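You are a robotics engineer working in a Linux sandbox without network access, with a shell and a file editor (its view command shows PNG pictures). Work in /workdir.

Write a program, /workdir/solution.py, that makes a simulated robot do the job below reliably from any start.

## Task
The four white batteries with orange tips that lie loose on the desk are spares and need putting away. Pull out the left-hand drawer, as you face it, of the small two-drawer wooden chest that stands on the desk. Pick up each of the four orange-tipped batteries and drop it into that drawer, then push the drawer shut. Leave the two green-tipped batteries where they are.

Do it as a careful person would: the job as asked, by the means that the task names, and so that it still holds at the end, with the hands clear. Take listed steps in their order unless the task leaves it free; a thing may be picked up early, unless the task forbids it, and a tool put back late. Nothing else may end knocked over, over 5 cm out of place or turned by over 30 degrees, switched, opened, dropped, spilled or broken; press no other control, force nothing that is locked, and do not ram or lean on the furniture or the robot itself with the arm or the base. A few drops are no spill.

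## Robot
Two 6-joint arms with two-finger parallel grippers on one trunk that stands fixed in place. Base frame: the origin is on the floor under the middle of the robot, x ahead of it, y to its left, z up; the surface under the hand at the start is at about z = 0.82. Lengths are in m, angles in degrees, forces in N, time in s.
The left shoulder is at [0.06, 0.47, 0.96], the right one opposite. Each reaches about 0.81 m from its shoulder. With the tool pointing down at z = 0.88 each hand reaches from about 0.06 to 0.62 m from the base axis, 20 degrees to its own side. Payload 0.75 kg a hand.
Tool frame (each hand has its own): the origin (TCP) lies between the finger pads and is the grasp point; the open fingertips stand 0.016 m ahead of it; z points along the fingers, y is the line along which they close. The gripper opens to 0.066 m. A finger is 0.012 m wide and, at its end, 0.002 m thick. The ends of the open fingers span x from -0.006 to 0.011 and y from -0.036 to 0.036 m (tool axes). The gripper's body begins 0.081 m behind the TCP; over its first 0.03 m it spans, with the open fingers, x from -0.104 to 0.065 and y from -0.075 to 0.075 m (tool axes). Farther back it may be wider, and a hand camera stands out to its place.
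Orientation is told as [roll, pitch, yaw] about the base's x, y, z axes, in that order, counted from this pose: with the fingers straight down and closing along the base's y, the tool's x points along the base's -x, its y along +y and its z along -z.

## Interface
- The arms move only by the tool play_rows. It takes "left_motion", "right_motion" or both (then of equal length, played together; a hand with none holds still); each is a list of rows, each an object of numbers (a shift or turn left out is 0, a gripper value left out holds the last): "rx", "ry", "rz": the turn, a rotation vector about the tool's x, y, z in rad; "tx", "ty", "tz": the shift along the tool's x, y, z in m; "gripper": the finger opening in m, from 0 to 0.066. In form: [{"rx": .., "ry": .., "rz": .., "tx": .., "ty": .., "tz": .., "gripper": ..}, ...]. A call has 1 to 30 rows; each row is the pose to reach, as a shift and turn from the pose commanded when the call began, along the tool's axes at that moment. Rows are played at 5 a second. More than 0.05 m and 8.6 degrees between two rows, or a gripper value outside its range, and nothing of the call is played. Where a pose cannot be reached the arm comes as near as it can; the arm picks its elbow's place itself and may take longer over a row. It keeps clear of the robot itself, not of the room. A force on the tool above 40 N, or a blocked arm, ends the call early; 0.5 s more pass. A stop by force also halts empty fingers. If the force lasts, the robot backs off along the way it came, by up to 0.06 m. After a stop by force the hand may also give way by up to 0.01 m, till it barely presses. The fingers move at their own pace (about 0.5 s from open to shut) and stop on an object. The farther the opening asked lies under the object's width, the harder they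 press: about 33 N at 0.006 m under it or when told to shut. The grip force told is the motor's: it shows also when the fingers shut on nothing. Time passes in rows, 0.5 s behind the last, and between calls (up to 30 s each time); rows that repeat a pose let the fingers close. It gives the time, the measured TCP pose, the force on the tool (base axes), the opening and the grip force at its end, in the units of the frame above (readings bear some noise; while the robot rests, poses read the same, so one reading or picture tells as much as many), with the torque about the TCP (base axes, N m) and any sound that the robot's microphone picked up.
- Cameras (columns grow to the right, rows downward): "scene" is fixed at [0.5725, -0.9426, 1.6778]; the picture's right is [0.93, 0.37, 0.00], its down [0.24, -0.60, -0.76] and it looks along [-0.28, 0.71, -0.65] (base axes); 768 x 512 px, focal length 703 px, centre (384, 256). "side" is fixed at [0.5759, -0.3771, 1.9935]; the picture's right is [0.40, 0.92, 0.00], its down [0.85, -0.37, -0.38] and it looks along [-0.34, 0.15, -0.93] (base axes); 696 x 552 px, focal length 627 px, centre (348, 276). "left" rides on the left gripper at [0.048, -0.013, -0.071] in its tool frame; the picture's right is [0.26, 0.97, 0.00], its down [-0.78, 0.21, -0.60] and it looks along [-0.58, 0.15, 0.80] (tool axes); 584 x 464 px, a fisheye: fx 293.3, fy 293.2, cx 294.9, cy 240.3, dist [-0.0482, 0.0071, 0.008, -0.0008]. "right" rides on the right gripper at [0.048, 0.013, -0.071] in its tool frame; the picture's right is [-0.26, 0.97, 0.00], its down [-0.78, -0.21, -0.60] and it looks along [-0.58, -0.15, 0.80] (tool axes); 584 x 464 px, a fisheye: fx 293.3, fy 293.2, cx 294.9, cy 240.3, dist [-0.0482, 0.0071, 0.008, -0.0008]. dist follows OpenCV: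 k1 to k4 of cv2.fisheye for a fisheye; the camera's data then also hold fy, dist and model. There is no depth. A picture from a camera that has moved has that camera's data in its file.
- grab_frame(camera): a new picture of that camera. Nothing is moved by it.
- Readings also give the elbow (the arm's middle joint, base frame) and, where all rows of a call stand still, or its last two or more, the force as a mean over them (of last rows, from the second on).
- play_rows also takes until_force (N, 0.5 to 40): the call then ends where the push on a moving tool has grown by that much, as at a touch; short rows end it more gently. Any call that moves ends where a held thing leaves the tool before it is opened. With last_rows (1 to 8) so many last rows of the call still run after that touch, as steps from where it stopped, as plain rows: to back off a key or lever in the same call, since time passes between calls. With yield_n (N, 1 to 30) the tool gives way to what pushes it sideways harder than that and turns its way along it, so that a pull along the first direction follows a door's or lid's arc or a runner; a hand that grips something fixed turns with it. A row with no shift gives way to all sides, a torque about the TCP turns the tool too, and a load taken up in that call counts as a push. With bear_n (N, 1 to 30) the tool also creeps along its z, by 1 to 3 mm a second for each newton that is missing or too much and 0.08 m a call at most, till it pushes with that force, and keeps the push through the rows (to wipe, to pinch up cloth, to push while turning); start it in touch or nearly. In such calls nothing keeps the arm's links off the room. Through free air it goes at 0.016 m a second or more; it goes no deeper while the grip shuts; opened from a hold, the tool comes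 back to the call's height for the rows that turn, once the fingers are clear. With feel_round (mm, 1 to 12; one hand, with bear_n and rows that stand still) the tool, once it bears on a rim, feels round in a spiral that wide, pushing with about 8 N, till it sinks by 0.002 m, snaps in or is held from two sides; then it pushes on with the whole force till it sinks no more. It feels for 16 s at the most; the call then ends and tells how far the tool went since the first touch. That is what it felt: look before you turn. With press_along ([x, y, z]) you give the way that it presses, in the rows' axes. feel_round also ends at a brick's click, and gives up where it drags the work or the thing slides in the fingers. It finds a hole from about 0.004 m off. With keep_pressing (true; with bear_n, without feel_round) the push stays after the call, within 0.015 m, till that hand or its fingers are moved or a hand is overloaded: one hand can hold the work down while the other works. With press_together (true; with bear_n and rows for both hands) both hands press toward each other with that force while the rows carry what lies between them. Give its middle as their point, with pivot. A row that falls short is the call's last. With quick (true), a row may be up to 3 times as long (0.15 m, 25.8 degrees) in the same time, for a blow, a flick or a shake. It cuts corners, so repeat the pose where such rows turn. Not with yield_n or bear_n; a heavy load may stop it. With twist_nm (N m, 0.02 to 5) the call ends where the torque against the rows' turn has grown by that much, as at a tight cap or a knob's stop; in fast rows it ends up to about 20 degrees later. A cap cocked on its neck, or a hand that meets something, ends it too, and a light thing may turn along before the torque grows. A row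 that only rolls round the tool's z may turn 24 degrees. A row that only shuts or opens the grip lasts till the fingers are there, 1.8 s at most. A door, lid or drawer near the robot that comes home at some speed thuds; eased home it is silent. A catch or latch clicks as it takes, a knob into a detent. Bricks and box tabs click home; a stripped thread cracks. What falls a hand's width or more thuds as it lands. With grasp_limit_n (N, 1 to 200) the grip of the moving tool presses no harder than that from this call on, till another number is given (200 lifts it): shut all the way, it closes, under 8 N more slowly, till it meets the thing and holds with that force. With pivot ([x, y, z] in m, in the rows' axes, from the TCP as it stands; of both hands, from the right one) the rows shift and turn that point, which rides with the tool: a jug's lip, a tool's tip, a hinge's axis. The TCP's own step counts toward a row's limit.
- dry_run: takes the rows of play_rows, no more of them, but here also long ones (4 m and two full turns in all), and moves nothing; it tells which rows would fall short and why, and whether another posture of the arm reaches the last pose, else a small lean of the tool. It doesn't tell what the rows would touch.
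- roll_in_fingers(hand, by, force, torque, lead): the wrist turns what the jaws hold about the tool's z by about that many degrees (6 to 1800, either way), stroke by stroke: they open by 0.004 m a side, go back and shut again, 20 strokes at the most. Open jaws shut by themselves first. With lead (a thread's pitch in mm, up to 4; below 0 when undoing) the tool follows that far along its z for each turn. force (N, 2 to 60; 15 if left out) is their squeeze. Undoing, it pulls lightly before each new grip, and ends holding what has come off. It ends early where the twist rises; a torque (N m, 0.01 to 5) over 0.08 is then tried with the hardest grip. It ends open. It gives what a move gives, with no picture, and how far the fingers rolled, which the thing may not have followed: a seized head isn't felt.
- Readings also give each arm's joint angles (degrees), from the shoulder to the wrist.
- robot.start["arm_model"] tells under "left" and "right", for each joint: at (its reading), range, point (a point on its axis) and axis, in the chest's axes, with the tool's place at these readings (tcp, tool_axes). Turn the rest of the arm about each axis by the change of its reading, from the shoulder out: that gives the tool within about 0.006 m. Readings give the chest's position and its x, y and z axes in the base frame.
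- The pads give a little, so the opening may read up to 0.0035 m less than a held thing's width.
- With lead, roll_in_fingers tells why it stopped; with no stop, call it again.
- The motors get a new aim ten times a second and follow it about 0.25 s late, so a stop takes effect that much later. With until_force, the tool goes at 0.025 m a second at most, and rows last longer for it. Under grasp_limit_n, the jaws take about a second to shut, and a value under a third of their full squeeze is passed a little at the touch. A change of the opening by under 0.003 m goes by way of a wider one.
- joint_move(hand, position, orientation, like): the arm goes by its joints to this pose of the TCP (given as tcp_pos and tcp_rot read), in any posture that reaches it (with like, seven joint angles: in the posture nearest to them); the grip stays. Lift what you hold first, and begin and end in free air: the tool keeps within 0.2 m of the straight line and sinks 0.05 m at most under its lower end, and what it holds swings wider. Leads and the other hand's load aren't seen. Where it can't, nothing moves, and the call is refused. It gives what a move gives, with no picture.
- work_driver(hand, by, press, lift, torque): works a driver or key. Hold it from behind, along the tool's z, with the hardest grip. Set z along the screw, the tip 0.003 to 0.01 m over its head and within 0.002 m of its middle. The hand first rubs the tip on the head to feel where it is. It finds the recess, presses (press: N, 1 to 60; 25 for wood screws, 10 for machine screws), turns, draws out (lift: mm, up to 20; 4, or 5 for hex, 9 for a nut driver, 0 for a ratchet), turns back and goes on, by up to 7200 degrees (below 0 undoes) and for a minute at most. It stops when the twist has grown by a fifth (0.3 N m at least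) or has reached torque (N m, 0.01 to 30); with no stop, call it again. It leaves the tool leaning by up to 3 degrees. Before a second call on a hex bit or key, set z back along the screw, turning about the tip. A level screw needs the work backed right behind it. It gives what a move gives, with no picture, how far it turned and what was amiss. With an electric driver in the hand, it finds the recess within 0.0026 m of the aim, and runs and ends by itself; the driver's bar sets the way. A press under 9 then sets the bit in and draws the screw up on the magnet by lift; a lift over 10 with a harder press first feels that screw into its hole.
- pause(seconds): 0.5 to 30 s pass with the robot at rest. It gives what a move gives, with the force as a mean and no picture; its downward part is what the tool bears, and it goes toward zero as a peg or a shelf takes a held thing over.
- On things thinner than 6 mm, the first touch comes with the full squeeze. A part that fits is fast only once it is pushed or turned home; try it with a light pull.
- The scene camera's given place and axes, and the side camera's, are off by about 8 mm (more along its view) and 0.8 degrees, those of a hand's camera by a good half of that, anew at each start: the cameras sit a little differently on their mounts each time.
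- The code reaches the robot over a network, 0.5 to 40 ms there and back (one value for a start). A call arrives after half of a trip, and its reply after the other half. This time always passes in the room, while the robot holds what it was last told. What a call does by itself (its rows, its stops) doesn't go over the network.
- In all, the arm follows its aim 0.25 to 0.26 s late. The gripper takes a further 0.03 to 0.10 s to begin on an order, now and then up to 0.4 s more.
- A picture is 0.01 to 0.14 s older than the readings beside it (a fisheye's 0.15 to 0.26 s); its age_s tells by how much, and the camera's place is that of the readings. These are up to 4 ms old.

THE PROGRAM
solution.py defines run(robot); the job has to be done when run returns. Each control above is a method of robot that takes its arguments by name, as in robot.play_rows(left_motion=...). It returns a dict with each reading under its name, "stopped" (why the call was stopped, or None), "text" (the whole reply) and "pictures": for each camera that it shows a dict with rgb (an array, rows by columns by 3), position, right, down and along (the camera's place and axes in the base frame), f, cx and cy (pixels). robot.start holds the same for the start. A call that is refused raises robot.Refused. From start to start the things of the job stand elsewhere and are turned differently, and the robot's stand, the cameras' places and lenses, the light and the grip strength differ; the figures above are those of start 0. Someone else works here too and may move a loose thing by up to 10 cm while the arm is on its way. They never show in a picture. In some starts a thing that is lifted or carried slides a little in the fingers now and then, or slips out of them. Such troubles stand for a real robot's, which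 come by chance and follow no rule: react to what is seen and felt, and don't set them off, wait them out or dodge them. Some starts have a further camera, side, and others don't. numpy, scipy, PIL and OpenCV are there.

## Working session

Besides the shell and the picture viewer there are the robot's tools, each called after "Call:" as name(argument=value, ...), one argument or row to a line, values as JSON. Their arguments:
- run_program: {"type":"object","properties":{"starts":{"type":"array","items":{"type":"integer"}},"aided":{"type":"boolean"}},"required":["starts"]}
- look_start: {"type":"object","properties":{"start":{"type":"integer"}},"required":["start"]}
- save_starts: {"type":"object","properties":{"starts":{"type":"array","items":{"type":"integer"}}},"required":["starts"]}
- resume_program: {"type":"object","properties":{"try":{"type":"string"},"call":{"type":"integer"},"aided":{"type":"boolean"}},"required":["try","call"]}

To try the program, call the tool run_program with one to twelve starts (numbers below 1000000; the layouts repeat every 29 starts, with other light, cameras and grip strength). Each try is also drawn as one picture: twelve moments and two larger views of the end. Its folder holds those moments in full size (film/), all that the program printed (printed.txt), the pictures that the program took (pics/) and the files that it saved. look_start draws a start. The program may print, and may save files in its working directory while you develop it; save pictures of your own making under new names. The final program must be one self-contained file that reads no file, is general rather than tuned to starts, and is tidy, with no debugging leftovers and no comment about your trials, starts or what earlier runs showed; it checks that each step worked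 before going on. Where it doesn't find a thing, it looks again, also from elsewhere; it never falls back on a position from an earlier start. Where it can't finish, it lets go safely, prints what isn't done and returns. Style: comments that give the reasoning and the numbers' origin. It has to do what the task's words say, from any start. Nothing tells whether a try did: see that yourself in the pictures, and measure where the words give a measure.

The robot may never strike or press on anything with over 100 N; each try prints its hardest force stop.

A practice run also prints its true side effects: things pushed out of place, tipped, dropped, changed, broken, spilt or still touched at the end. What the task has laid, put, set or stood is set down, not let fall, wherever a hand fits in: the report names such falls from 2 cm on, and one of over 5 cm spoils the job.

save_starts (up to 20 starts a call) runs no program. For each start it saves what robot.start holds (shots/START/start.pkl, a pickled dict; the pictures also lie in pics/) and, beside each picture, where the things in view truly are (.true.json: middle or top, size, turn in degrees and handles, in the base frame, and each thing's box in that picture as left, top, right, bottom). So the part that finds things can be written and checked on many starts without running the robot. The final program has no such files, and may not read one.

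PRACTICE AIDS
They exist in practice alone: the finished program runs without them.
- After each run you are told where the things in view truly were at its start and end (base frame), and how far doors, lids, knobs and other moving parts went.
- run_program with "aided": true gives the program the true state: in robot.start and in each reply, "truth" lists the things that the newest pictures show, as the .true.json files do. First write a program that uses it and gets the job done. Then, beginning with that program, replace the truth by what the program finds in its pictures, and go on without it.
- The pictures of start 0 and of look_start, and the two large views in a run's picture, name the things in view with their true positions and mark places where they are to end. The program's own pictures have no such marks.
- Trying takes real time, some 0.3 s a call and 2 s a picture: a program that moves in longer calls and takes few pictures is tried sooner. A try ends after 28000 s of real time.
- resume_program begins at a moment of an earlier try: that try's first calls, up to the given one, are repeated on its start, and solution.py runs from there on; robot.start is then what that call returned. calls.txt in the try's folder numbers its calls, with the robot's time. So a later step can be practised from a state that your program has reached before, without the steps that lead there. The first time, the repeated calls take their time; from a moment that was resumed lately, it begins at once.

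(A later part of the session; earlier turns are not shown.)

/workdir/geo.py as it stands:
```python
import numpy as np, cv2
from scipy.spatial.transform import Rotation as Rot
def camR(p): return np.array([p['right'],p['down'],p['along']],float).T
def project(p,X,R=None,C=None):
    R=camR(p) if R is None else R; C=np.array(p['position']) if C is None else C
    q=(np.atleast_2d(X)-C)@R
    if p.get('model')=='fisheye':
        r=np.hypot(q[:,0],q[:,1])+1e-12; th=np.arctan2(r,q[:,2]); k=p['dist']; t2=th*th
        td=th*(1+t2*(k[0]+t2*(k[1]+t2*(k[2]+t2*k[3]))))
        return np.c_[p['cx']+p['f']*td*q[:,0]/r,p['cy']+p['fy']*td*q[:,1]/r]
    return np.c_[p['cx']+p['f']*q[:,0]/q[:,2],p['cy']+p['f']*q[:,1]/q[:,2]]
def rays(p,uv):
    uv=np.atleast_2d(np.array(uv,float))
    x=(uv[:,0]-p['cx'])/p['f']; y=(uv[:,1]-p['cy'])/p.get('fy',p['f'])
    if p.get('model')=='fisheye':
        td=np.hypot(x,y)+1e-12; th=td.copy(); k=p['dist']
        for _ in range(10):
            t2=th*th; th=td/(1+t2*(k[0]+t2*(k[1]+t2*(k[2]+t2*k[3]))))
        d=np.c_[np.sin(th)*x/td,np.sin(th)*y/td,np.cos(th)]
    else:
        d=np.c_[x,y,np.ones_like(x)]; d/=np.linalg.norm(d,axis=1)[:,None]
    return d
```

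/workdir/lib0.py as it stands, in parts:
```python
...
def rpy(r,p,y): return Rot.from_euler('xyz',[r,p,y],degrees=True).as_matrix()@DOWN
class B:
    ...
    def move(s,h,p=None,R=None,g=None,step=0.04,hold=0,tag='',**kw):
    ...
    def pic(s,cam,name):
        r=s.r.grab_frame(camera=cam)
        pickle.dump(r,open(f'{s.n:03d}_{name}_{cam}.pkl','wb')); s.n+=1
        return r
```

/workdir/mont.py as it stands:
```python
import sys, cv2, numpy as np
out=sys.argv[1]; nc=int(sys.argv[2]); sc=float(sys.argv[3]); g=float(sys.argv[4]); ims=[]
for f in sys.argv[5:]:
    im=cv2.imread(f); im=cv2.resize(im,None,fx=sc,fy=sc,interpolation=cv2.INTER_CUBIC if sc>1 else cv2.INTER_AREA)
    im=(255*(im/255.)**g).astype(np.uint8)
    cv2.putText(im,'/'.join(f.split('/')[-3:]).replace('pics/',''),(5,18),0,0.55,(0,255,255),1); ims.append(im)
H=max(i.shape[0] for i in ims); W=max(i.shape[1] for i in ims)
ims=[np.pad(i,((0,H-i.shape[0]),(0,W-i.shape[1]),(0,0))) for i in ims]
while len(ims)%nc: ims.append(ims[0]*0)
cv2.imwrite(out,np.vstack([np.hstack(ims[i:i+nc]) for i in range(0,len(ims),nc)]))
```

View /workdir/tmp/c1.png

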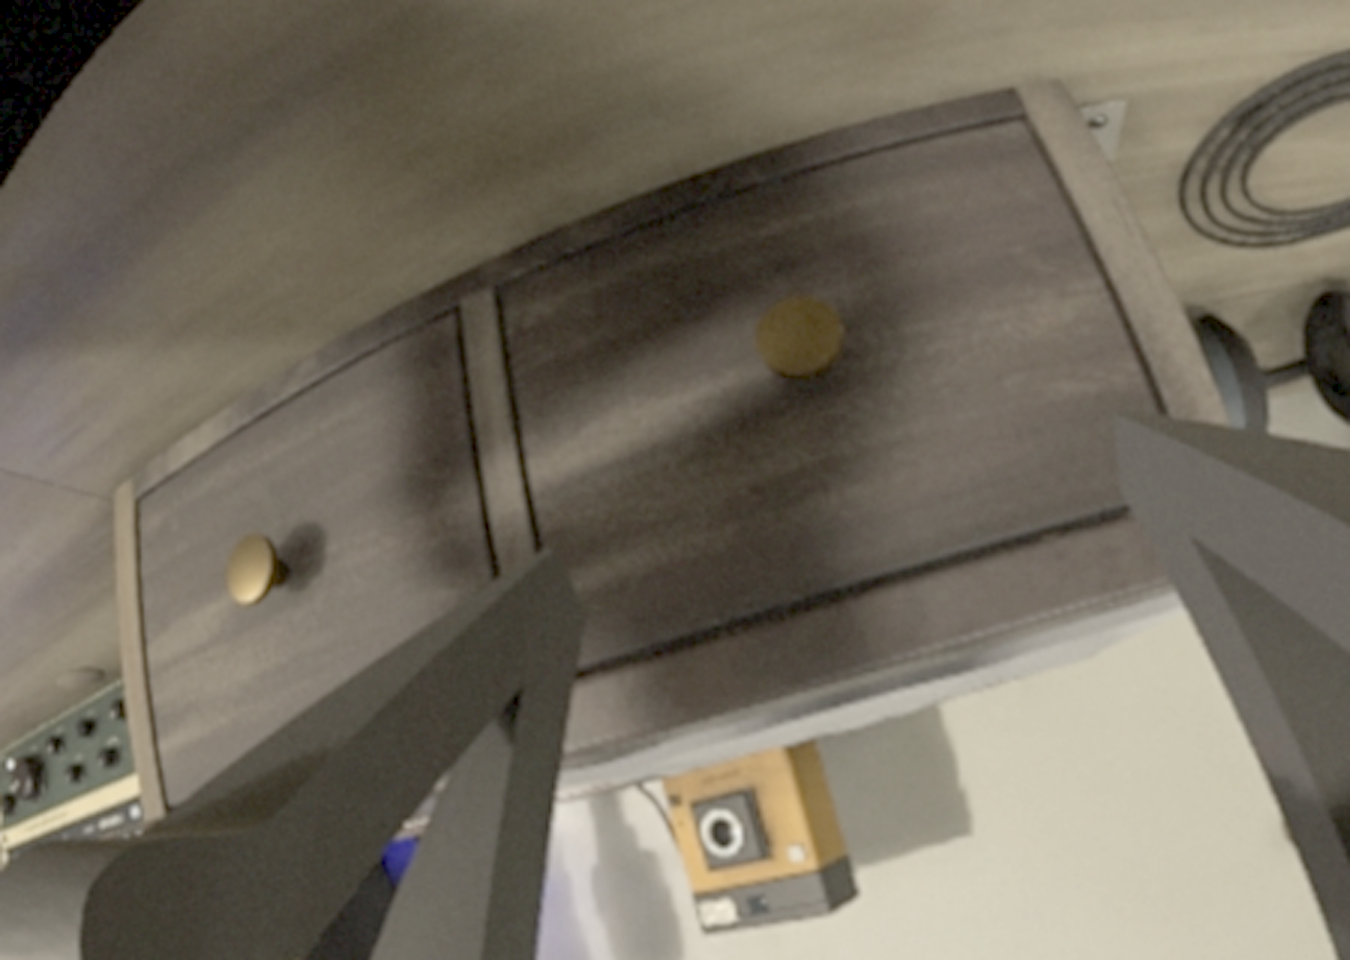

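View /workdir/tmp/c2.png

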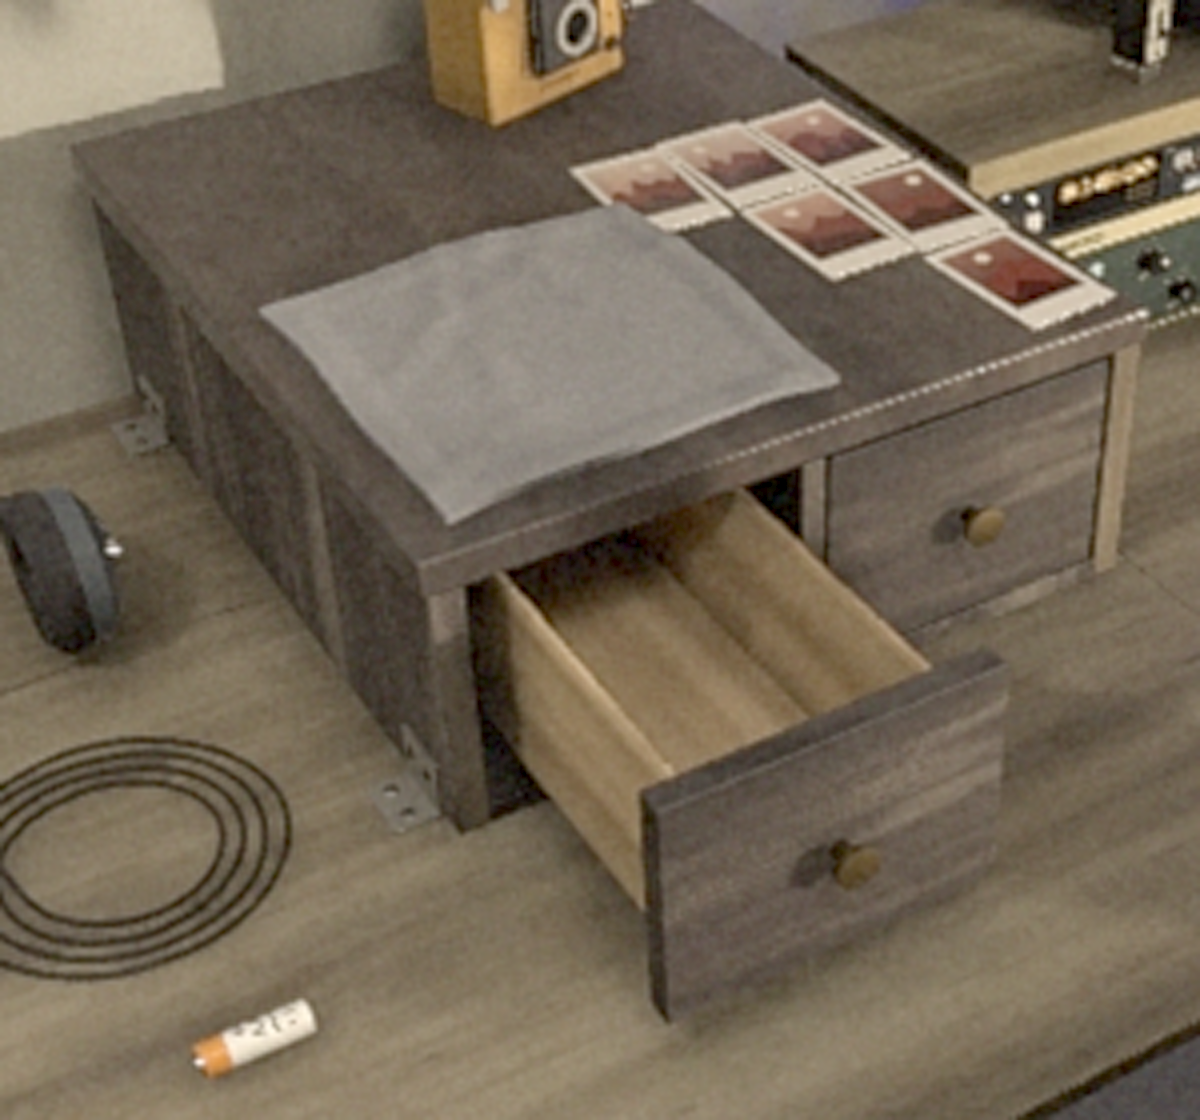

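View /workdir/tmp/c3.png

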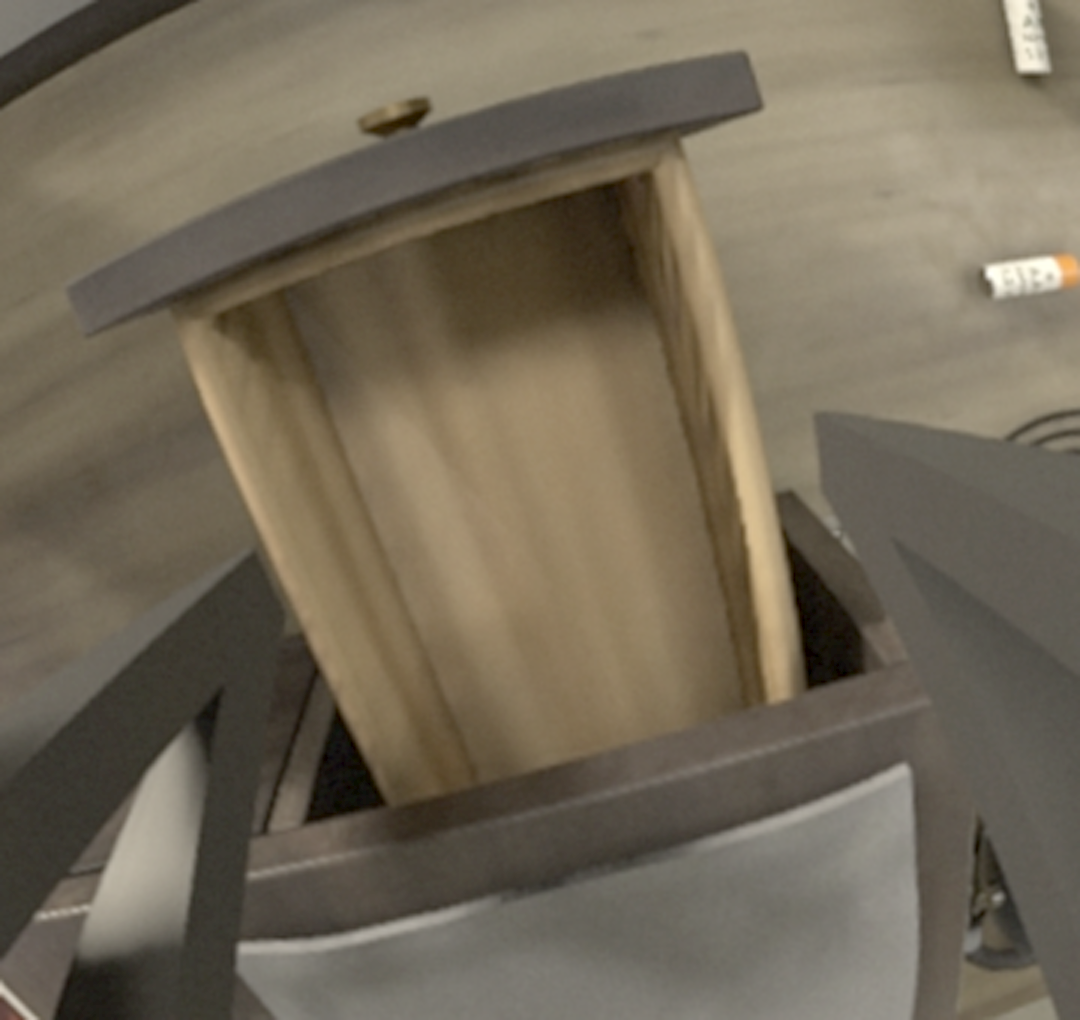

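View /workdir/tmp/c4.png

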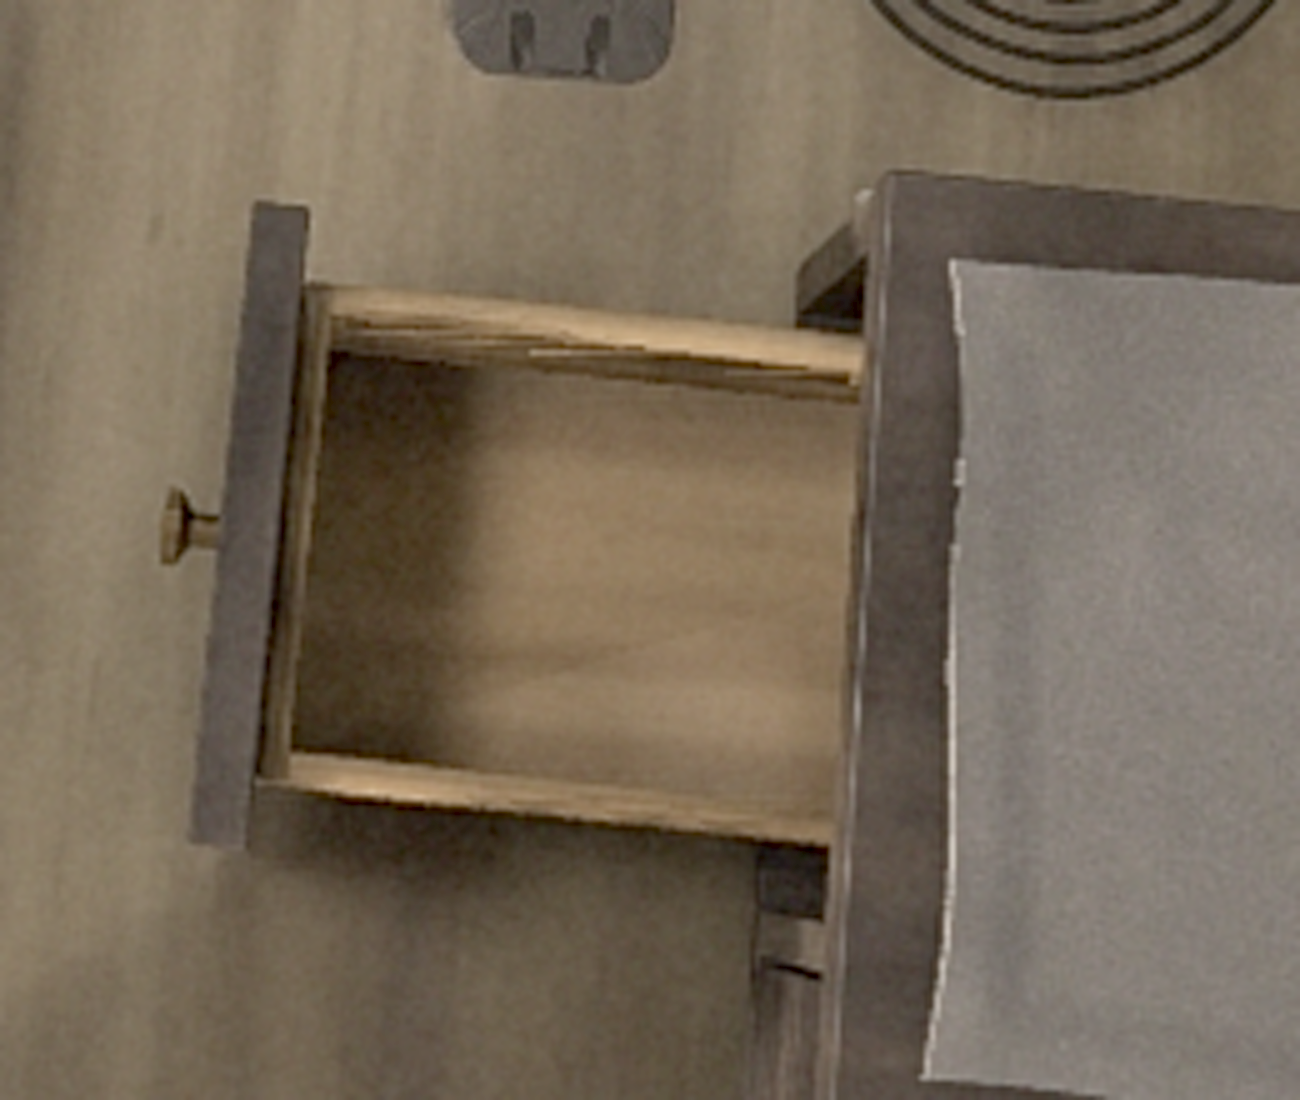

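```bash
cd /workdir; cat > ba.py <<'E'
import json, numpy as np
from geo import *
from scipy.optimize import least_squares
P='runs/004_start3/pics/'
cams={k:json.load(open(P+f+'.json')) for k,f in dict(a='009_right',b='045_scene',c='040_right',d='052_side').items()}
crop=dict(a=(20,20,3),b=(180,100,4),c=(120,20,3),d=(300,300,5))
names='xf t hw z0 z1 sw zs xo so wo zw g zb zt xk depth zk wi xi'.split()
x0=dict(xf=.467,t=.014,hw=.084,z0=.835,z1=.96,sw=.103,zs=.962,xo=.465,so=.105,wo=.068,zw=.94,g=.085,zb=.834,zt=.961,xk=.452,depth=.87,zk=.897,wi=.0585,xi=.489)
Y=-0.073; O=0.165
obs=[
('a',(1025,117),'xf,Y+g,zb'),('a',(495,287),'xf,Y-g,zb'),('a',(458,307),'xf,Y-.185+g,zb'),('a',(135,497),'xf,Y-.185-g,zb'),
('a',(1058,79),'xf,Y+sw,.82'),('a',(114,490),'xf,Y-.185-sw,.82'),('a',(800,336),'xk,Y,zk'),('a',(252,569),'xk,Y-.185,zk'),
('a',(600,671),'xf,F,zt',-.14),('a',(860,585),'xf,F,zt',-.07),('a',(1120,513),'xf,F,zt',0),('a',(1160,408),'xf,Y+g,F',.93),('a',(537,545),'xf,Y-g,F',.93),('a',(495,570),'xf,Y-.185+g,F',.93),('a',(165,800),'xf,Y-.185-g,F',.95),
('b',(424,566),'xo,Y+so,.98'),('b',(428,596),'xo,Y+so,zs'),('b',(1147,313),'xo,Y-.185-so,.98'),('b',(73,148),'depth,Y+so,.98'),
('b',(461,832),'xf,Y+sw,.82'),('b',(1114,566),'xf,Y-.185-sw,.82'),
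('b',(658,806),'xf-O,Y+hw,z1'),('b',(641,791),'xf-O+t,Y+hw,z1'),('b',(1005,663),'xf-O,Y-hw,z1'),('b',(984,650),'xf-O+t,Y-hw,z1'),('b',(668,1020),'xf-O,Y+hw,z0'),('b',(993,868),'xf-O,Y-hw,z0'),
('b',(858,866),'xk-O,Y,zk'),('b',(985,526),'xk,Y-.185,zk'),('b',(828,457),'xf,Y-.185+g,zt'),('b',(1110,356),'xf,Y-.185-g,zt'),
('b',(449,523),'.484,.01,.984'),('b',(840,381),'.489,-.194,.984'),('b',(260,311),'.69,.014,.985'),
('b',(748,490),'F,Y-wo,zw',.47),('b',(930,665),'F,Y-wo,zw',.32),('b',(510,572),'F,Y+wi,zw',.47),('b',(672,770),'F,Y+wi,zw',.32),('b',(805,715),'F,Y-wi,.856',.43),
('c',(745,52),'xf-O,Y+hw,z1'),('c',(763,107),'xf-O+t,Y+hw,z1'),('c',(66,290),'xf-O,Y-hw,z1'),('c',(86,335),'xf-O+t,Y-hw,z1'),
('c',(680,137),'xf-O+t,Y+wo,zw'),('c',(171,307),'xf-O+t,Y-wo,zw'),('c',(793,490),'xf,Y+sw,.82'),('c',(930,700),'xo,Y+so,.98'),('c',(908,765),'.484,.01,.984'),('c',(395,113),'xk-O,Y,zk'),('c',(1035,275),'.394,.158,.827'),
('c',(806,688),'F,Y+wo,zw',.46),('c',(388,803),'F,Y-wo,zw',.46),('c',(480,780),'F,Y-wi,.856',.49),
('d',(254,202),'xf-O,Y+hw,z1'),('d',(309,206),'xf-O+t,Y+hw,z1'),('d',(190,841),'xf-O,Y-hw,z1'),('d',(245,846),'xf-O+t,Y-hw,z1'),
('d',(306,283),'xf-O+t,Y+wo,zw'),('d',(255,782),'xf-O+t,Y-wo,zw'),('d',(290,755),'xi-O,Y-wi,zw'),('d',(330,315),'xi-O,Y+wi,zw'),('d',(328,353),'xi-O,Y+wi,.856'),
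('d',(888,171),'xo,Y+so,.98'),('d',(797,268),'xf,Y+sw,.82'),('d',(950,260),'.484,.01,.984'),('d',(921,1079),'.489,-.194,.984'),('d',(172,526),'xk-O,Y,zk')]
ex=[]
for k,c in (('b','scene'),('d','side')):
    for t in json.load(open(f'shots/3/pics/000_{c}.true.json'))['things']:
        if 'box' in t and ('cell' in t['name'] or 'print' in t['name']): ex.append((k,np.array([(t['box'][0]+t['box'][2])/2,(t['box'][1]+t['box'][3])/2]),np.array(t['centre'])))
free=[o[3] for o in obs if len(o)>3]
def res(x):
    v=dict(zip(names,x)); v.update(Y=Y,O=O); cp=x[len(names):len(names)+24].reshape(4,6); fr=iter(x[len(names)+24:]); r=[]
    pose={k:(Rot.from_rotvec(cp[i,:3]).as_matrix()@camR(cams[k]),np.array(cams[k]['position'])+cp[i,3:]) for i,k in enumerate('abcd')}
    for o in obs:
        if len(o)>3: v['F']=next(fr)
        a,b,s=crop[o[0]]; uv=np.array([a+(o[1][0]+.5)/s,b+(o[1][1]+.5)/s])
        r+=list(project(cams[o[0]],np.array(eval(o[2],{},v)),*pose[o[0]])[0]-uv)
    for k,uv,X in ex: r+=list(project(cams[k],X,*pose[k])[0]-uv)
    r+=list((cp[:,3:]/0.02).ravel()); r+=[(v['zk']-.897)/.0003,(v['wi']-.0585)/.0003,(v['xi']-.489)/.0005]
    return np.array(r)
o=least_squares(res,np.r_[[x0[n] for n in names],np.zeros(24),free],loss='soft_l1',x_scale=0.01)
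print({n:round(float(v),4) for n,v in zip(names,o.x)}); print(np.sqrt(np.mean(o.fun**2)))
cp=o.x[len(names):len(names)+24].reshape(4,6); print(np.degrees(cp[:,:3]).round(1),(cp[:,3:]*1000).round())
for ob,r in zip(obs,o.fun[:2*len(obs)].reshape(-1,2)):
    if np.abs(r).max()>1: print(ob,r.round(1))
E
python3 ba.py
```

```text
{'xf': 0.4666, 't': 0.0148, 'hw': 0.0835, 'z0': 0.8386, 'z1': 0.9585, 'sw': 0.1025, 'zs': 0.9616, 'xo': 0.4675, 'so': 0.1029, 'wo': 0.0665, 'zw': 0.943, 'g': 0.0852, 'zb': 0.8333, 'zt': 0.9601, 'xk': 0.4513, 'depth': 0.9248, 'zk': 0.897, 'wi': 0.0585, 'xi': 0.4893}
1.0160865827355505
[[ 3.9  2.   0.9]
 [ 0.1  1.   0.4]
 [ 2.6 -2.4 -2.6]
 [ 0.   0.4  0.3]] [[-17.  -2.   5.]
 [ 15.  -5.  -8.]
 [ -4.   8.   7.]
 [ -0.   4.  -0.]]
('a', (860, 585), 'xf,F,zt', -0.07) [0.2 1.1]
('b', (424, 566), 'xo,Y+so,.98') [-0.1 -1. ]
('b', (1147, 313), 'xo,Y-.185-so,.98') [-1.3 -0.4]
('b', (73, 148), 'depth,Y+so,.98') [ 1.2 -0.8]
('b', (658, 806), 'xf-O,Y+hw,z1') [0.  1.2]
('b', (984, 650), 'xf-O+t,Y-hw,z1') [ 0.7 -1.4]
('b', (510, 572), 'F,Y+wi,zw', 0.47) [-1.1  0.8]
('c', (763, 107), 'xf-O+t,Y+hw,z1') [0.1 1.8]
('c', (86, 335), 'xf-O+t,Y-hw,z1') [0.1 1.6]
('c', (680, 137), 'xf-O+t,Y+wo,zw') [-0.2 -2.1]
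('c', (171, 307), 'xf-O+t,Y-wo,zw') [-1.8 -1.3]
('c', (930, 700), 'xo,Y+so,.98') [11.  -2.6]
('c', (908, 765), '.484,.01,.984') [-0.9  1.5]
('d', (888, 171), 'xo,Y+so,.98') [0.4 2.1]
('d', (797, 268), 'xf,Y+sw,.82') [ 1.1 -0. ]
```

```bash
cd /workdir; cat lib0.py > solution.py; cat >> solution.py <<'E'
def run(robot):
    b=B(robot)
    b.last=robot.pause(seconds=0.5)
    h='left'
    def tr():
        r=robot.grab_frame(camera='scene')
        print([(t['centre'],t['yaw'],t['tilt']) for t in r['truth'] if 'orange-tipped' in t['name']])
    for P,yaw,hz in (([0.394,0.158,0.827],180,1.0),([0.34,0.233,0.827],-50,0.93)):
        P=np.array(P); a=(yaw+90+50+90)%180-90-50
        R=rpy(0,0,a)
        b.move(h,P+[0,0,0.2],R,g=0.066); b.pic(h,'h20')
        b.move(h,P+[0,0,0.1],R); b.pic(h,'h10')
        b.move(h,P+[0,0,0.045],R,g=0.045); b.pic(h,'h4')
        b.move(h,P+[0,0,-0.01],R,step=0.005,until_force=6); b.pic(h,'touch'); b.pic('scene','touch')
        print(b.last['text'][-300:])
        b.move(h,g=0.0,hold=3); b.pic(h,'shut'); tr()
        p,R1=b.pose(h)
        b.move(h,p+[0,0,0.06],R1,step=0.02); b.pic(h,'lift'); tr()
        b.move(h,p+[0,0,0.2],R1)
        R=rpy(0,-15,-90)
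        b.move(h,[0.38,-0.07,1.03],R); b.pic(h,'over'); tr()
        b.move(h,[0.38,-0.07,hz],R,step=0.01,until_force=10); b.pic(h,'low'); b.pic('side','low'); tr()
        b.move(h,g=0.03,hold=3); b.pic(h,'dropped'); tr()
        print(b.last['text'][-300:])
        b.move(h,[0.38,-0.07,1.03],R); b.pic(h,'after'); tr()
    b.move(h,[0.3,0.3,1.1],rpy(0,0,0))
E
```

```text
(no output)
```

Call:
resume_program(
  try="004_start3",
  call=49,
  aided=true,
)

```text
start 3: the program ran to its end; ended at 77 s after 60 calls; force stops 0; side effects: none; picture: runs/005_start3/film.png
truly, at the start (base frame, m): battery drawer middle [0.588, -0.073, 0.887], slid to 0.0 (shut 0.0, open 0.165); orange-tipped rechargeable cell middle [0.394, 0.158, 0.827], turned 180.0 degrees; orange-tipped rechargeable cell middle [0.28, 0.185, 0.827], turned -95.0 degrees; orange-tipped rechargeable cell middle [0.34, 0.233, 0.827], turned -50.0 degrees; orange-tipped rechargeable cell middle [0.249, 0.237, 0.827], turned -176.0 degrees; instant print middle [0.525, -0.328, 0.981], turned -86.0 degrees; headphone plug middle [0.5, 0.282, 0.826], turned -90.0 degrees; instant print middle [0.615, -0.33, 0.981], turned -92.0 degrees; microphone head middle [0.686, -0.535, 1.114], turned to 0.0 degrees (shut 0.0, open 45.0); headphone cord middle [0.546, 0.177, 0.823]; instant print middle [0.618, -0.272, 0.981], turned -88.0 degrees; ribbed chrome microphone middle [0.686, -0.536, 1.019], turned -78.0 degrees; green-tipped rechargeable cell middle [0.513, 0.368, 0.827], turned -102.0 degrees; green-tipped rechargeable cell middle [0.504, 0.408, 0.827], turned -82.0 degrees; input load knob middle [0.639, -0.525, 0.876], turned to 190.0 degrees (shut 0.0, open 270.0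); microfibre cloth middle [0.592, -0.092, 0.984], its own corners [[0.484, 0.01, 0.984], [0.489, -0.194, 0.984], [0.695, -0.19, 0.985], [0.69, 0.014, 0.985]], 100% lying open
truly, at the end (base frame, m): battery drawer middle [0.423, -0.073, 0.887], slid to 0.165 (shut 0.0, open 0.165); orange-tipped rechargeable cell middle [0.32, 0.024, 0.827], turned 23.0 degrees; chest drawer top [0.466, -0.073, 0.856], turned -90.0 degrees; orange-tipped rechargeable cell middle [0.28, 0.185, 0.827], turned -95.0 degrees; orange-tipped rechargeable cell middle [0.332, -0.109, 0.882], turned 6.0 degrees; orange-tipped rechargeable cell middle [0.249, 0.237, 0.827], turned -176.0 degrees; instant print middle [0.525, -0.328, 0.981], turned -86.0 degrees; headphone plug middle [0.5, 0.282, 0.826], turned -90.0 degrees; green-tipped rechargeable cell middle [0.513, 0.368, 0.827], turned -102.0 degrees; green-tipped rechargeable cell middle [0.504, 0.408, 0.827], turned -82.0 degrees; headphone cord middle [0.546, 0.177, 0.823]; instant print middle [0.615, -0.33, 0.981], turned -92.0 degrees; microphone head middle [0.686, -0.535, 1.114], turned to 0.0 degrees (shut 0.0, open 45.0); guitar pick middle [0.578, 0.334, 0.821], turned -60.0 degrees; orange cassette middle [0.495, 0.51, 0.825], turned -85.0 degrees; ribbed chrome microphone middle [0.686, -0.536, 1.019], turned -78.0 degrees
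truly, parts that move: battery drawer slides from 0 (shut) to 165 (open) mm: 0 at the start, 0 to 165 on the way, 165 at the end; microphone head turns from 0 (shut) to 45 (open) degrees: 0 at the start, 0 to 0 on the way, 0 at the end; input load knob turns from 0 (shut) to 270 (open) degrees: 190 at the start, 190 to 190 on the way, 190 at the end; tempo knob turns from 0 (shut) to 270 (open) degrees: 68 at the start, 68 to 68 on the way, 68 at the end; adapter drawer slides from 0 (shut) to 165 (open) mm: 0 at the start, 0 to 0 on the way, 0 at the end; metronome start key slides from 0 (shut) to 2 (open) mm: -0 at the start, -0 to -0 on the way, -0 at the end
F [-1.2, -0.3, -8.8] w 0.013 30.5 J [40.3, 10.2, 0.0, 112.3, -0.3, 58.8, -99.6] stop None []
     err mm [ -3.8   5.  -13.1] deg [1.  1.3 0. ]
[([0.32, 0.024, 0.827], 23.0, 157), ([0.28, 0.185, 0.827], -95.0, 0), ([0.334, 0.24, 0.874], -49.0, 4), ([0.249, 0.237, 0.827], -176.0, 0)]
 t 68.0 left [0.3397, 0.2313, 1.0362] [0.3, 0.3, -140.0] F [-0.3, 0.6, -8.9] w 0.013 30.3 J [40.6, 1.5, 0.0, 92.8, -0.3, 85.4, -99.4] stop None []
     err mm [ 0.7 -1.7 -1. ] deg [0. 0. 0.]
 t 70.1 left [0.3738, -0.0069, 1.0494] [2.8, -12.2, -100.7] F [-8.9, 13.2, -5.3] w 0.0126 30.7 J [54.2, 48.3, 0.0, 16.3, 7.1, 104.9, -43.8] stop None []
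     err mm [-6.2 63.1 19.4] deg [  2.5  -3.  -10. ]
[([0.32, 0.024, 0.827], 23.0, 157), ([0.28, 0.185, 0.827], -95.0, 0), ([0.374, -0.008, 1.038], -8.0, 12), ([0.249, 0.237, 0.827], -176.0, 0)]
 t 71.4 left [0.3739, -0.0109, 1.0372] [2.0, -11.9, -100.2] F [7.7, -10.9, 5.1] w 0.0126 30.4 J [54.4, 48.7, 0.0, 17.9, 7.2, 103.5, -43.3] stop stopped in row 2 (left hand): the force on the tool changed by as much as was asked; the commanded pose now lies on the row's line, as far along as the tool got []
     err mm [ -6.1  59.1 107.2] deg [ 2.9 -2.2 -9.7]
[([0.32, 0.024, 0.827], 23.0, 157), ([0.28, 0.185, 0.827], -95.0, 0), ([0.374, -0.012, 1.023], -8.0, 11), ([0.249, 0.237, 0.827], -176.0, 0)]
 t 73.0 left [0.3739, -0.011, 1.0335] [1.7, -11.7, -100.0] F [7.0, -9.8, 2.2] w 0.0295 0.0 J [54.4, 48.7, 0.0, 18.6, 7.2, 103.2, -43.2] stop None []
     err mm [ 0.  -0.1 -3.7] deg [0.2 0.3 0.1]
[([0.32, 0.024, 0.827], 23.0, 157), ([0.28, 0.185, 0.827], -95.0, 0), ([0.332, -0.109, 0.882], 6.0, 90), ([0.249, 0.237, 0.827], -176.0, 0)]
.0659
right_gripper_force: 0.0
right_joint angles: [-10.0, -21.6, 0.0, 100.6, 2.2, 100.8, -9.8]
right_elbow: [0.006, -0.4601, 1.2611]
left joints allow a turn about the tool's z of: [130.0, -210.0]
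chest position: [0.0002, -0.0, 0.9601]
chest axes: [[1.0, 0.0, 0.0], [0.0, 1.0, 0.0], [0.0, 0.0, 1.0]]
 t 73.8 left [0.3734, -0.0128, 1.0462] [2.5, -13.1, -99.5] F [-4.6, 6.8, -1.1] w 0.0295 0.0 J [54.4, 49.9, 0.0, 13.7, 7.7, 105.2, -42.1] stop None []
     err mm [-6.6 57.2 16.2] deg [ 1.7 -2.6 -8.9]
[([0.32, 0.024, 0.827], 23.0, 157), ([0.28, 0.185, 0.827], -95.0, 0), ([0.332, -0.109, 0.882], 6.0, 90), ([0.249, 0.237, 0.827], -176.0, 0)]
 t 77.3 left [0.3021, 0.2944, 1.0937] [-0.4, 0.4, -0.5] F [11.5, -8.4, 6.7] w 0.0295 0.0 J [35.6, -11.1, 0.0, 95.8, 0.6, 95.4, 35.1] stop None []
     err mm [ 2.1 -5.6 -6.3] deg [-0.4  0.4 -0.5]
```

```bash
cd /workdir; cut -c1-300 runs/005_start3/printed.txt | head -62; P=runs/005_start3/pics; ls $P/*.png | xargs -n1 basename | tr '\n' ' '; python3 mont.py tmp/m1.png 3 1 0.8 $(ls $P/*left.png | tail -20 | head -12)
```

```text
 t 43.1 left [0.3937, 0.1512, 1.0312] [0.6, -0.9, -90.1] F [2.3, -2.0, 4.7] w 0.0659 0.0 J [43.6, 19.9, 0.0, 68.4, 0.2, 90.7, -46.5] stop None []
     err mm [-0.3 -6.8  4.2] deg [-0.9 -0.6 -0.1]
 t 44.3 left [0.3923, 0.1657, 0.9283] [-0.3, 0.7, -90.2] F [2.7, -2.3, 6.7] w 0.0659 0.0 J [42.6, 21.7, 0.0, 85.5, -0.3, 73.5, -47.5] stop None []
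     err mm [-1.7  7.7  1.3] deg [ 0.7  0.3 -0.2]
 t 45.2 left [0.3963, 0.1604, 0.8688] [-0.2, 0.2, -89.8] F [3.3, -2.7, 6.7] w 0.045 0.0 J [42.6, 26.9, 0.0, 89.2, 0.0, 64.2, -47.2] stop None []
     err mm [ 2.3  2.4 -3.2] deg [0.2 0.2 0.2]
 t 47.7 left [0.3962, 0.155, 0.837] [0.0, 0.2, -89.6] F [3.7, -2.9, 1.6] w 0.045 0.1 J [43.2, 30.3, 0.0, 90.2, -0.2, 59.7, -46.4] stop stopped in row 9 (left hand): the force on the tool changed by as much as was asked; the commanded pose now lies on the row's line, as far along as the tool got []
     err mm [ 2.2 -3.  20. ] deg [0.2 0.  0.4]
 tool's z of: [120.0, -220.0]
chest position: [0.0002, -0.0, 0.9601]
chest axes: [[1.0, 0.0, 0.0001], [0.0, 1.0, 0.0], [-0.0001, 0.0, 1.0]]
stopped in row 9 (left hand): the force on the tool changed by as much as was asked; the commanded pose now lies on the row's line, as far along as the tool got
 t 49.3 left [0.396, 0.1549, 0.8372] [-0.1, 0.1, -89.7] F [6.4, -5.3, 2.6] w 0.0126 33.3 J [43.2, 30.3, 0.0, 90.2, -0.1, 59.7, -46.6] stop None []
     err mm [-0.2 -0.1  0.2] deg [-0.1  0.1 -0.1]
[([0.398, 0.159, 0.827], -179.0, 5), ([0.28, 0.185, 0.827], -95.0, 0), ([0.34, 0.233, 0.827], -50.0, 0), ([0.249, 0.237, 0.827], -176.0, 0)]
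 t 50.5 left [0.3918, 0.1582, 0.8813] [-1.4, 1.4, -89.7] F [-1.1, 1.3, -9.8] w 0.0126 32.6 J [43.2, 26.6, 0.0, 87.1, 0.0, 68.3, -46.5] stop None []
     err mm [ -4.2   3.3 -15.9] deg [1.3 1.3 0. ]
[([0.393, 0.162, 0.872], -179.0, 4), ([0.28, 0.185, 0.827], -95.0, 0), ([0.34, 0.233, 0.827], -50.0, 0), ([0.249, 0.237, 0.827], -176.0, 0)]
 t 51.9 left [0.3961, 0.1532, 1.0384] [0.1, 0.1, -89.7] F [-3.6, 1.4, -8.3] w 0.0126 32.5 J [43.3, 20.9, 0.0, 65.5, -0.1, 93.7, -46.4] stop None []
     err mm [ 0.1 -1.7  1.2] deg [ 0.  -0.2 -0. ]
 t 53.5 left [0.389, 0.0065, 1.0517] [1.5, -11.6, -90.2] F [-6.7, 9.4, -3.4] w 0.0126 32.8 J [52.6, 48.8, 0.0, 14.6, 6.1, 106.4, -35.3] stop None []
     err mm [ 9.  76.5 21.7] deg [ 3.4 -1.5  0.1]
[([0.39, 0.01, 1.039], -177.0, 14), ([0.28, 0.185, 0.827], -95.0, 0), ([0.34, 0.233, 0.827], -50.0, 0), ([0.249, 0.237, 0.827], -176.0, 0)]
 t 54.7 left [0.3864, -0.0011, 1.0449] [1.4, -11.8, -90.3] F [0.1, 0.6, 1.1] w 0.0126 32.9 J [53.2, 51.3, 0.0, 11.1, 6.2, 107.2, -34.6] stop None []
     err mm [ 6.4 68.9 44.9] deg [ 3.2 -1.4  0. ]
[([0.387, 0.002, 1.033], -177.0, 14), ([0.28, 0.185, 0.827], -95.0, 0), ([0.34, 0.233, 0.827], -50.0, 0), ([0.249, 0.237, 0.827], -176.0, 0)]
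 t 56.3 left [0.3863, -0.001, 1.042] [1.2, -11.5, -90.2] F [0.1, 1.1, 0.8] w 0.0295 0.1 J [53.2, 51.4, 0.0, 11.4, 6.2, 107.2, -34.6] stop None []
     err mm [-0.1  0.1 -2.9] deg [0.3 0.2 0.1]
[([0.32, 0.024, 0.827], 23.0, 157), ([0.28, 0.185, 0.827], -95.0, 0), ([0.34, 0.233, 0.827], -50.0, 0), ([0.249, 0.237, 0.827], -176.0, 0)]
gripper_force: 0.1
right_joint angles: [-10.0, -21.6, 0.0, 100.6, 2.2, 100.8, -9.7]
right_elbow: [0.006, -0.4601, 1.2611]
left joints allow a turn about the tool's z of: [140.0, -210.0]
chest position: [0.0002, -0.0, 0.9601]
chest axes: [[1.0, 0.0, 0.0], [0.0, 1.0, 0.0], [0.0, 0.0, 1.0]]
heard: thud
 t 57.1 left [0.386, -0.0014, 1.0418] [1.2, -11.5, -90.2] F [0.1, -0.1, 1.3] w 0.0295 0.1 J [53.3, 51.5, 0.0, 11.3, 6.2, 107.2, -34.6] stop None []
     err mm [ 6.  68.6 11.8] deg [ 3.5 -1.2  0.1]
[([0.32, 0.024, 0.827], 23.0, 157), ([0.28, 0.185, 0.827], -95.0, 0), ([0.34, 0.233, 0.827], -50.0, 0), ([0.249, 0.237, 0.827], -176.0, 0)]
 t 59.3 left [0.3402, 0.228, 1.022] [-0.5, -0.9, -139.9] F [12.8, -10.1, 5.3] w 0.0655 0.1 J [40.4, 2.9, 0.0, 93.8, 0.7, 83.9, -99.6] stop None []
     err mm [ 0.2 -5.  -5. ] deg [-0.2  1.   0.1]
 t 60.4 left [0.3413, 0.2341, 0.9391] [1.6, 0.4, -140.1] F [1.9, -2.9, 6.1] w 0.0655 0.1 J [40.1, 4.8, 0.0, 107.8, -0.2, 65.8, -100.1] stop None []
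     err mm [ 1.3  1.1 12.1] deg [-1.  -1.3 -0.1]
 t 61.4 left [0.3409, 0.2336, 0.8717] [0.2, 0.1, -139.9] F [3.2, -2.2, 6.7] w 0.0446 0.0 J [40.2, 11.7, 0.0, 112.9, -0.2, 55.2, -99.7] stop None []
     err mm [ 0.9  0.6 -0.3] deg [-0.1 -0.2  0.1]
 t 63.8 left [0.3389, 0.233, 0.8371] [0.3, 0.2, -140.1] F [-0.6, -0.6, 1.5] w 0.0443 0.0 J [40.4, 15.6, 0.0, 115.3, -0.2, 48.8, -99.6] stop stopped in row 9 (left hand): the force on the tool changed by as much as was asked; the commanded pose now lies on the row's line, as far along as the tool got
     err mm [-1.1  0.  20.1] deg [-0.1 -0.3 -0.1]
e tool's z of: [70.0, -270.0]
chest position: [0.0001, -0.0, 0.9601]
chest axes: [[1.0, 0.0, 0.0002], [0.0, 1.0, 0.0], [-0.0002, 0.0, 1.0]]
stopped in row 9 (left hand): the force on the tool changed by as much as was asked; the commanded pose now lies on the row's line, as far along as the tool got
 t 65.4 left [0.339, 0.233, 0.8372] [0.3, 0.3, -140.0] F [1.8, 0.6, 0.4] w 0.013 30.3 J [40.5, 15.5, 0.0, 115.3, -0.4, 48.8, -99.3] stop None []
     err mm [0.1 0.  0.1] deg [ 0.1 -0.1  0.1]
[([0.32, 0.024, 0.827], 23.0, 157), ([0.28, 0.185, 0.827], -95.0, 0), ([0.338, 0.234, 0.827], -50.0, 2), ([0.249, 0.237, 0.827], -176.0, 0)]
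 t 66.6 left [0.3352, 0.238, 0.8841] [-1.3, 0.0, -140.0] F [-1.2, -0.3, -8.8] w 0.013 30.5 J [40.3, 10.2, 0.0, 112.3, -0.3, 58.8, -99.6] stop None []
     err mm [ -3.8   5.  -13.1] deg [1.  1.3 0. ]
[([0.32, 0.024, 0.827], 23.0, 157), ([0.28, 0.185, 0.827], -95.0, 0), ([0.334, 0.24, 0.874], -49.0, 4), ([0.249, 0.237, 0.827], -176.0, 0)]
 t 68.0 left [0.3397, 0.2313, 1.0362] [0.3, 0.3, -140.0] F [-0.3, 0.6, -8.9] w 0.013 30.3 J [40.6, 1.5, 0.0, 92.8, -0.3, 85.4, -99.4] stop None []
     err mm [ 0.7 -1.7 -1. ] deg [0. 0. 0.]
 t 70.1 left [0.3738, -0.0069, 1.0494] [2.8, -12.2, -100.7] F [-8.9, 13.2, -5.3] w 0.0126 30.7 J [54.2, 48.3, 0.0, 16.3, 7.1, 104.9, -43.8] stop None []
     err mm [-6.2 63.1 19.4] deg [  2.5  -3.  -10. ]
[([0.32, 0.024, 0.827], 23.0, 157), ([0.28, 0.185, 0.827], -95.0, 0), ([0.374, -0.008, 1.038], -8.0, 12), ([0.249, 0.237, 0.827], -176.0, 0)]
057_side.png 060_left.png 062_left.png 065_left.png 067_left.png 068_scene.png 070_left.png 071_scene.png 073_left.png 074_scene.png 077_left.png 078_scene.png 080_left.png 081_side.png 082_scene.png 084_left.png 085_scene.png 087_left.png 088_scene.png 090_left.png 092_left.png 094_left.png 097_left.png 098_scene.png 100_left.png 101_scene.png 103_left.png 104_scene.png 107_left.png 108_scene.png 110_left.png 111_side.png 112_scene.png 114_left.png 115_scene.png 117_left.png 118_scene.png 
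```

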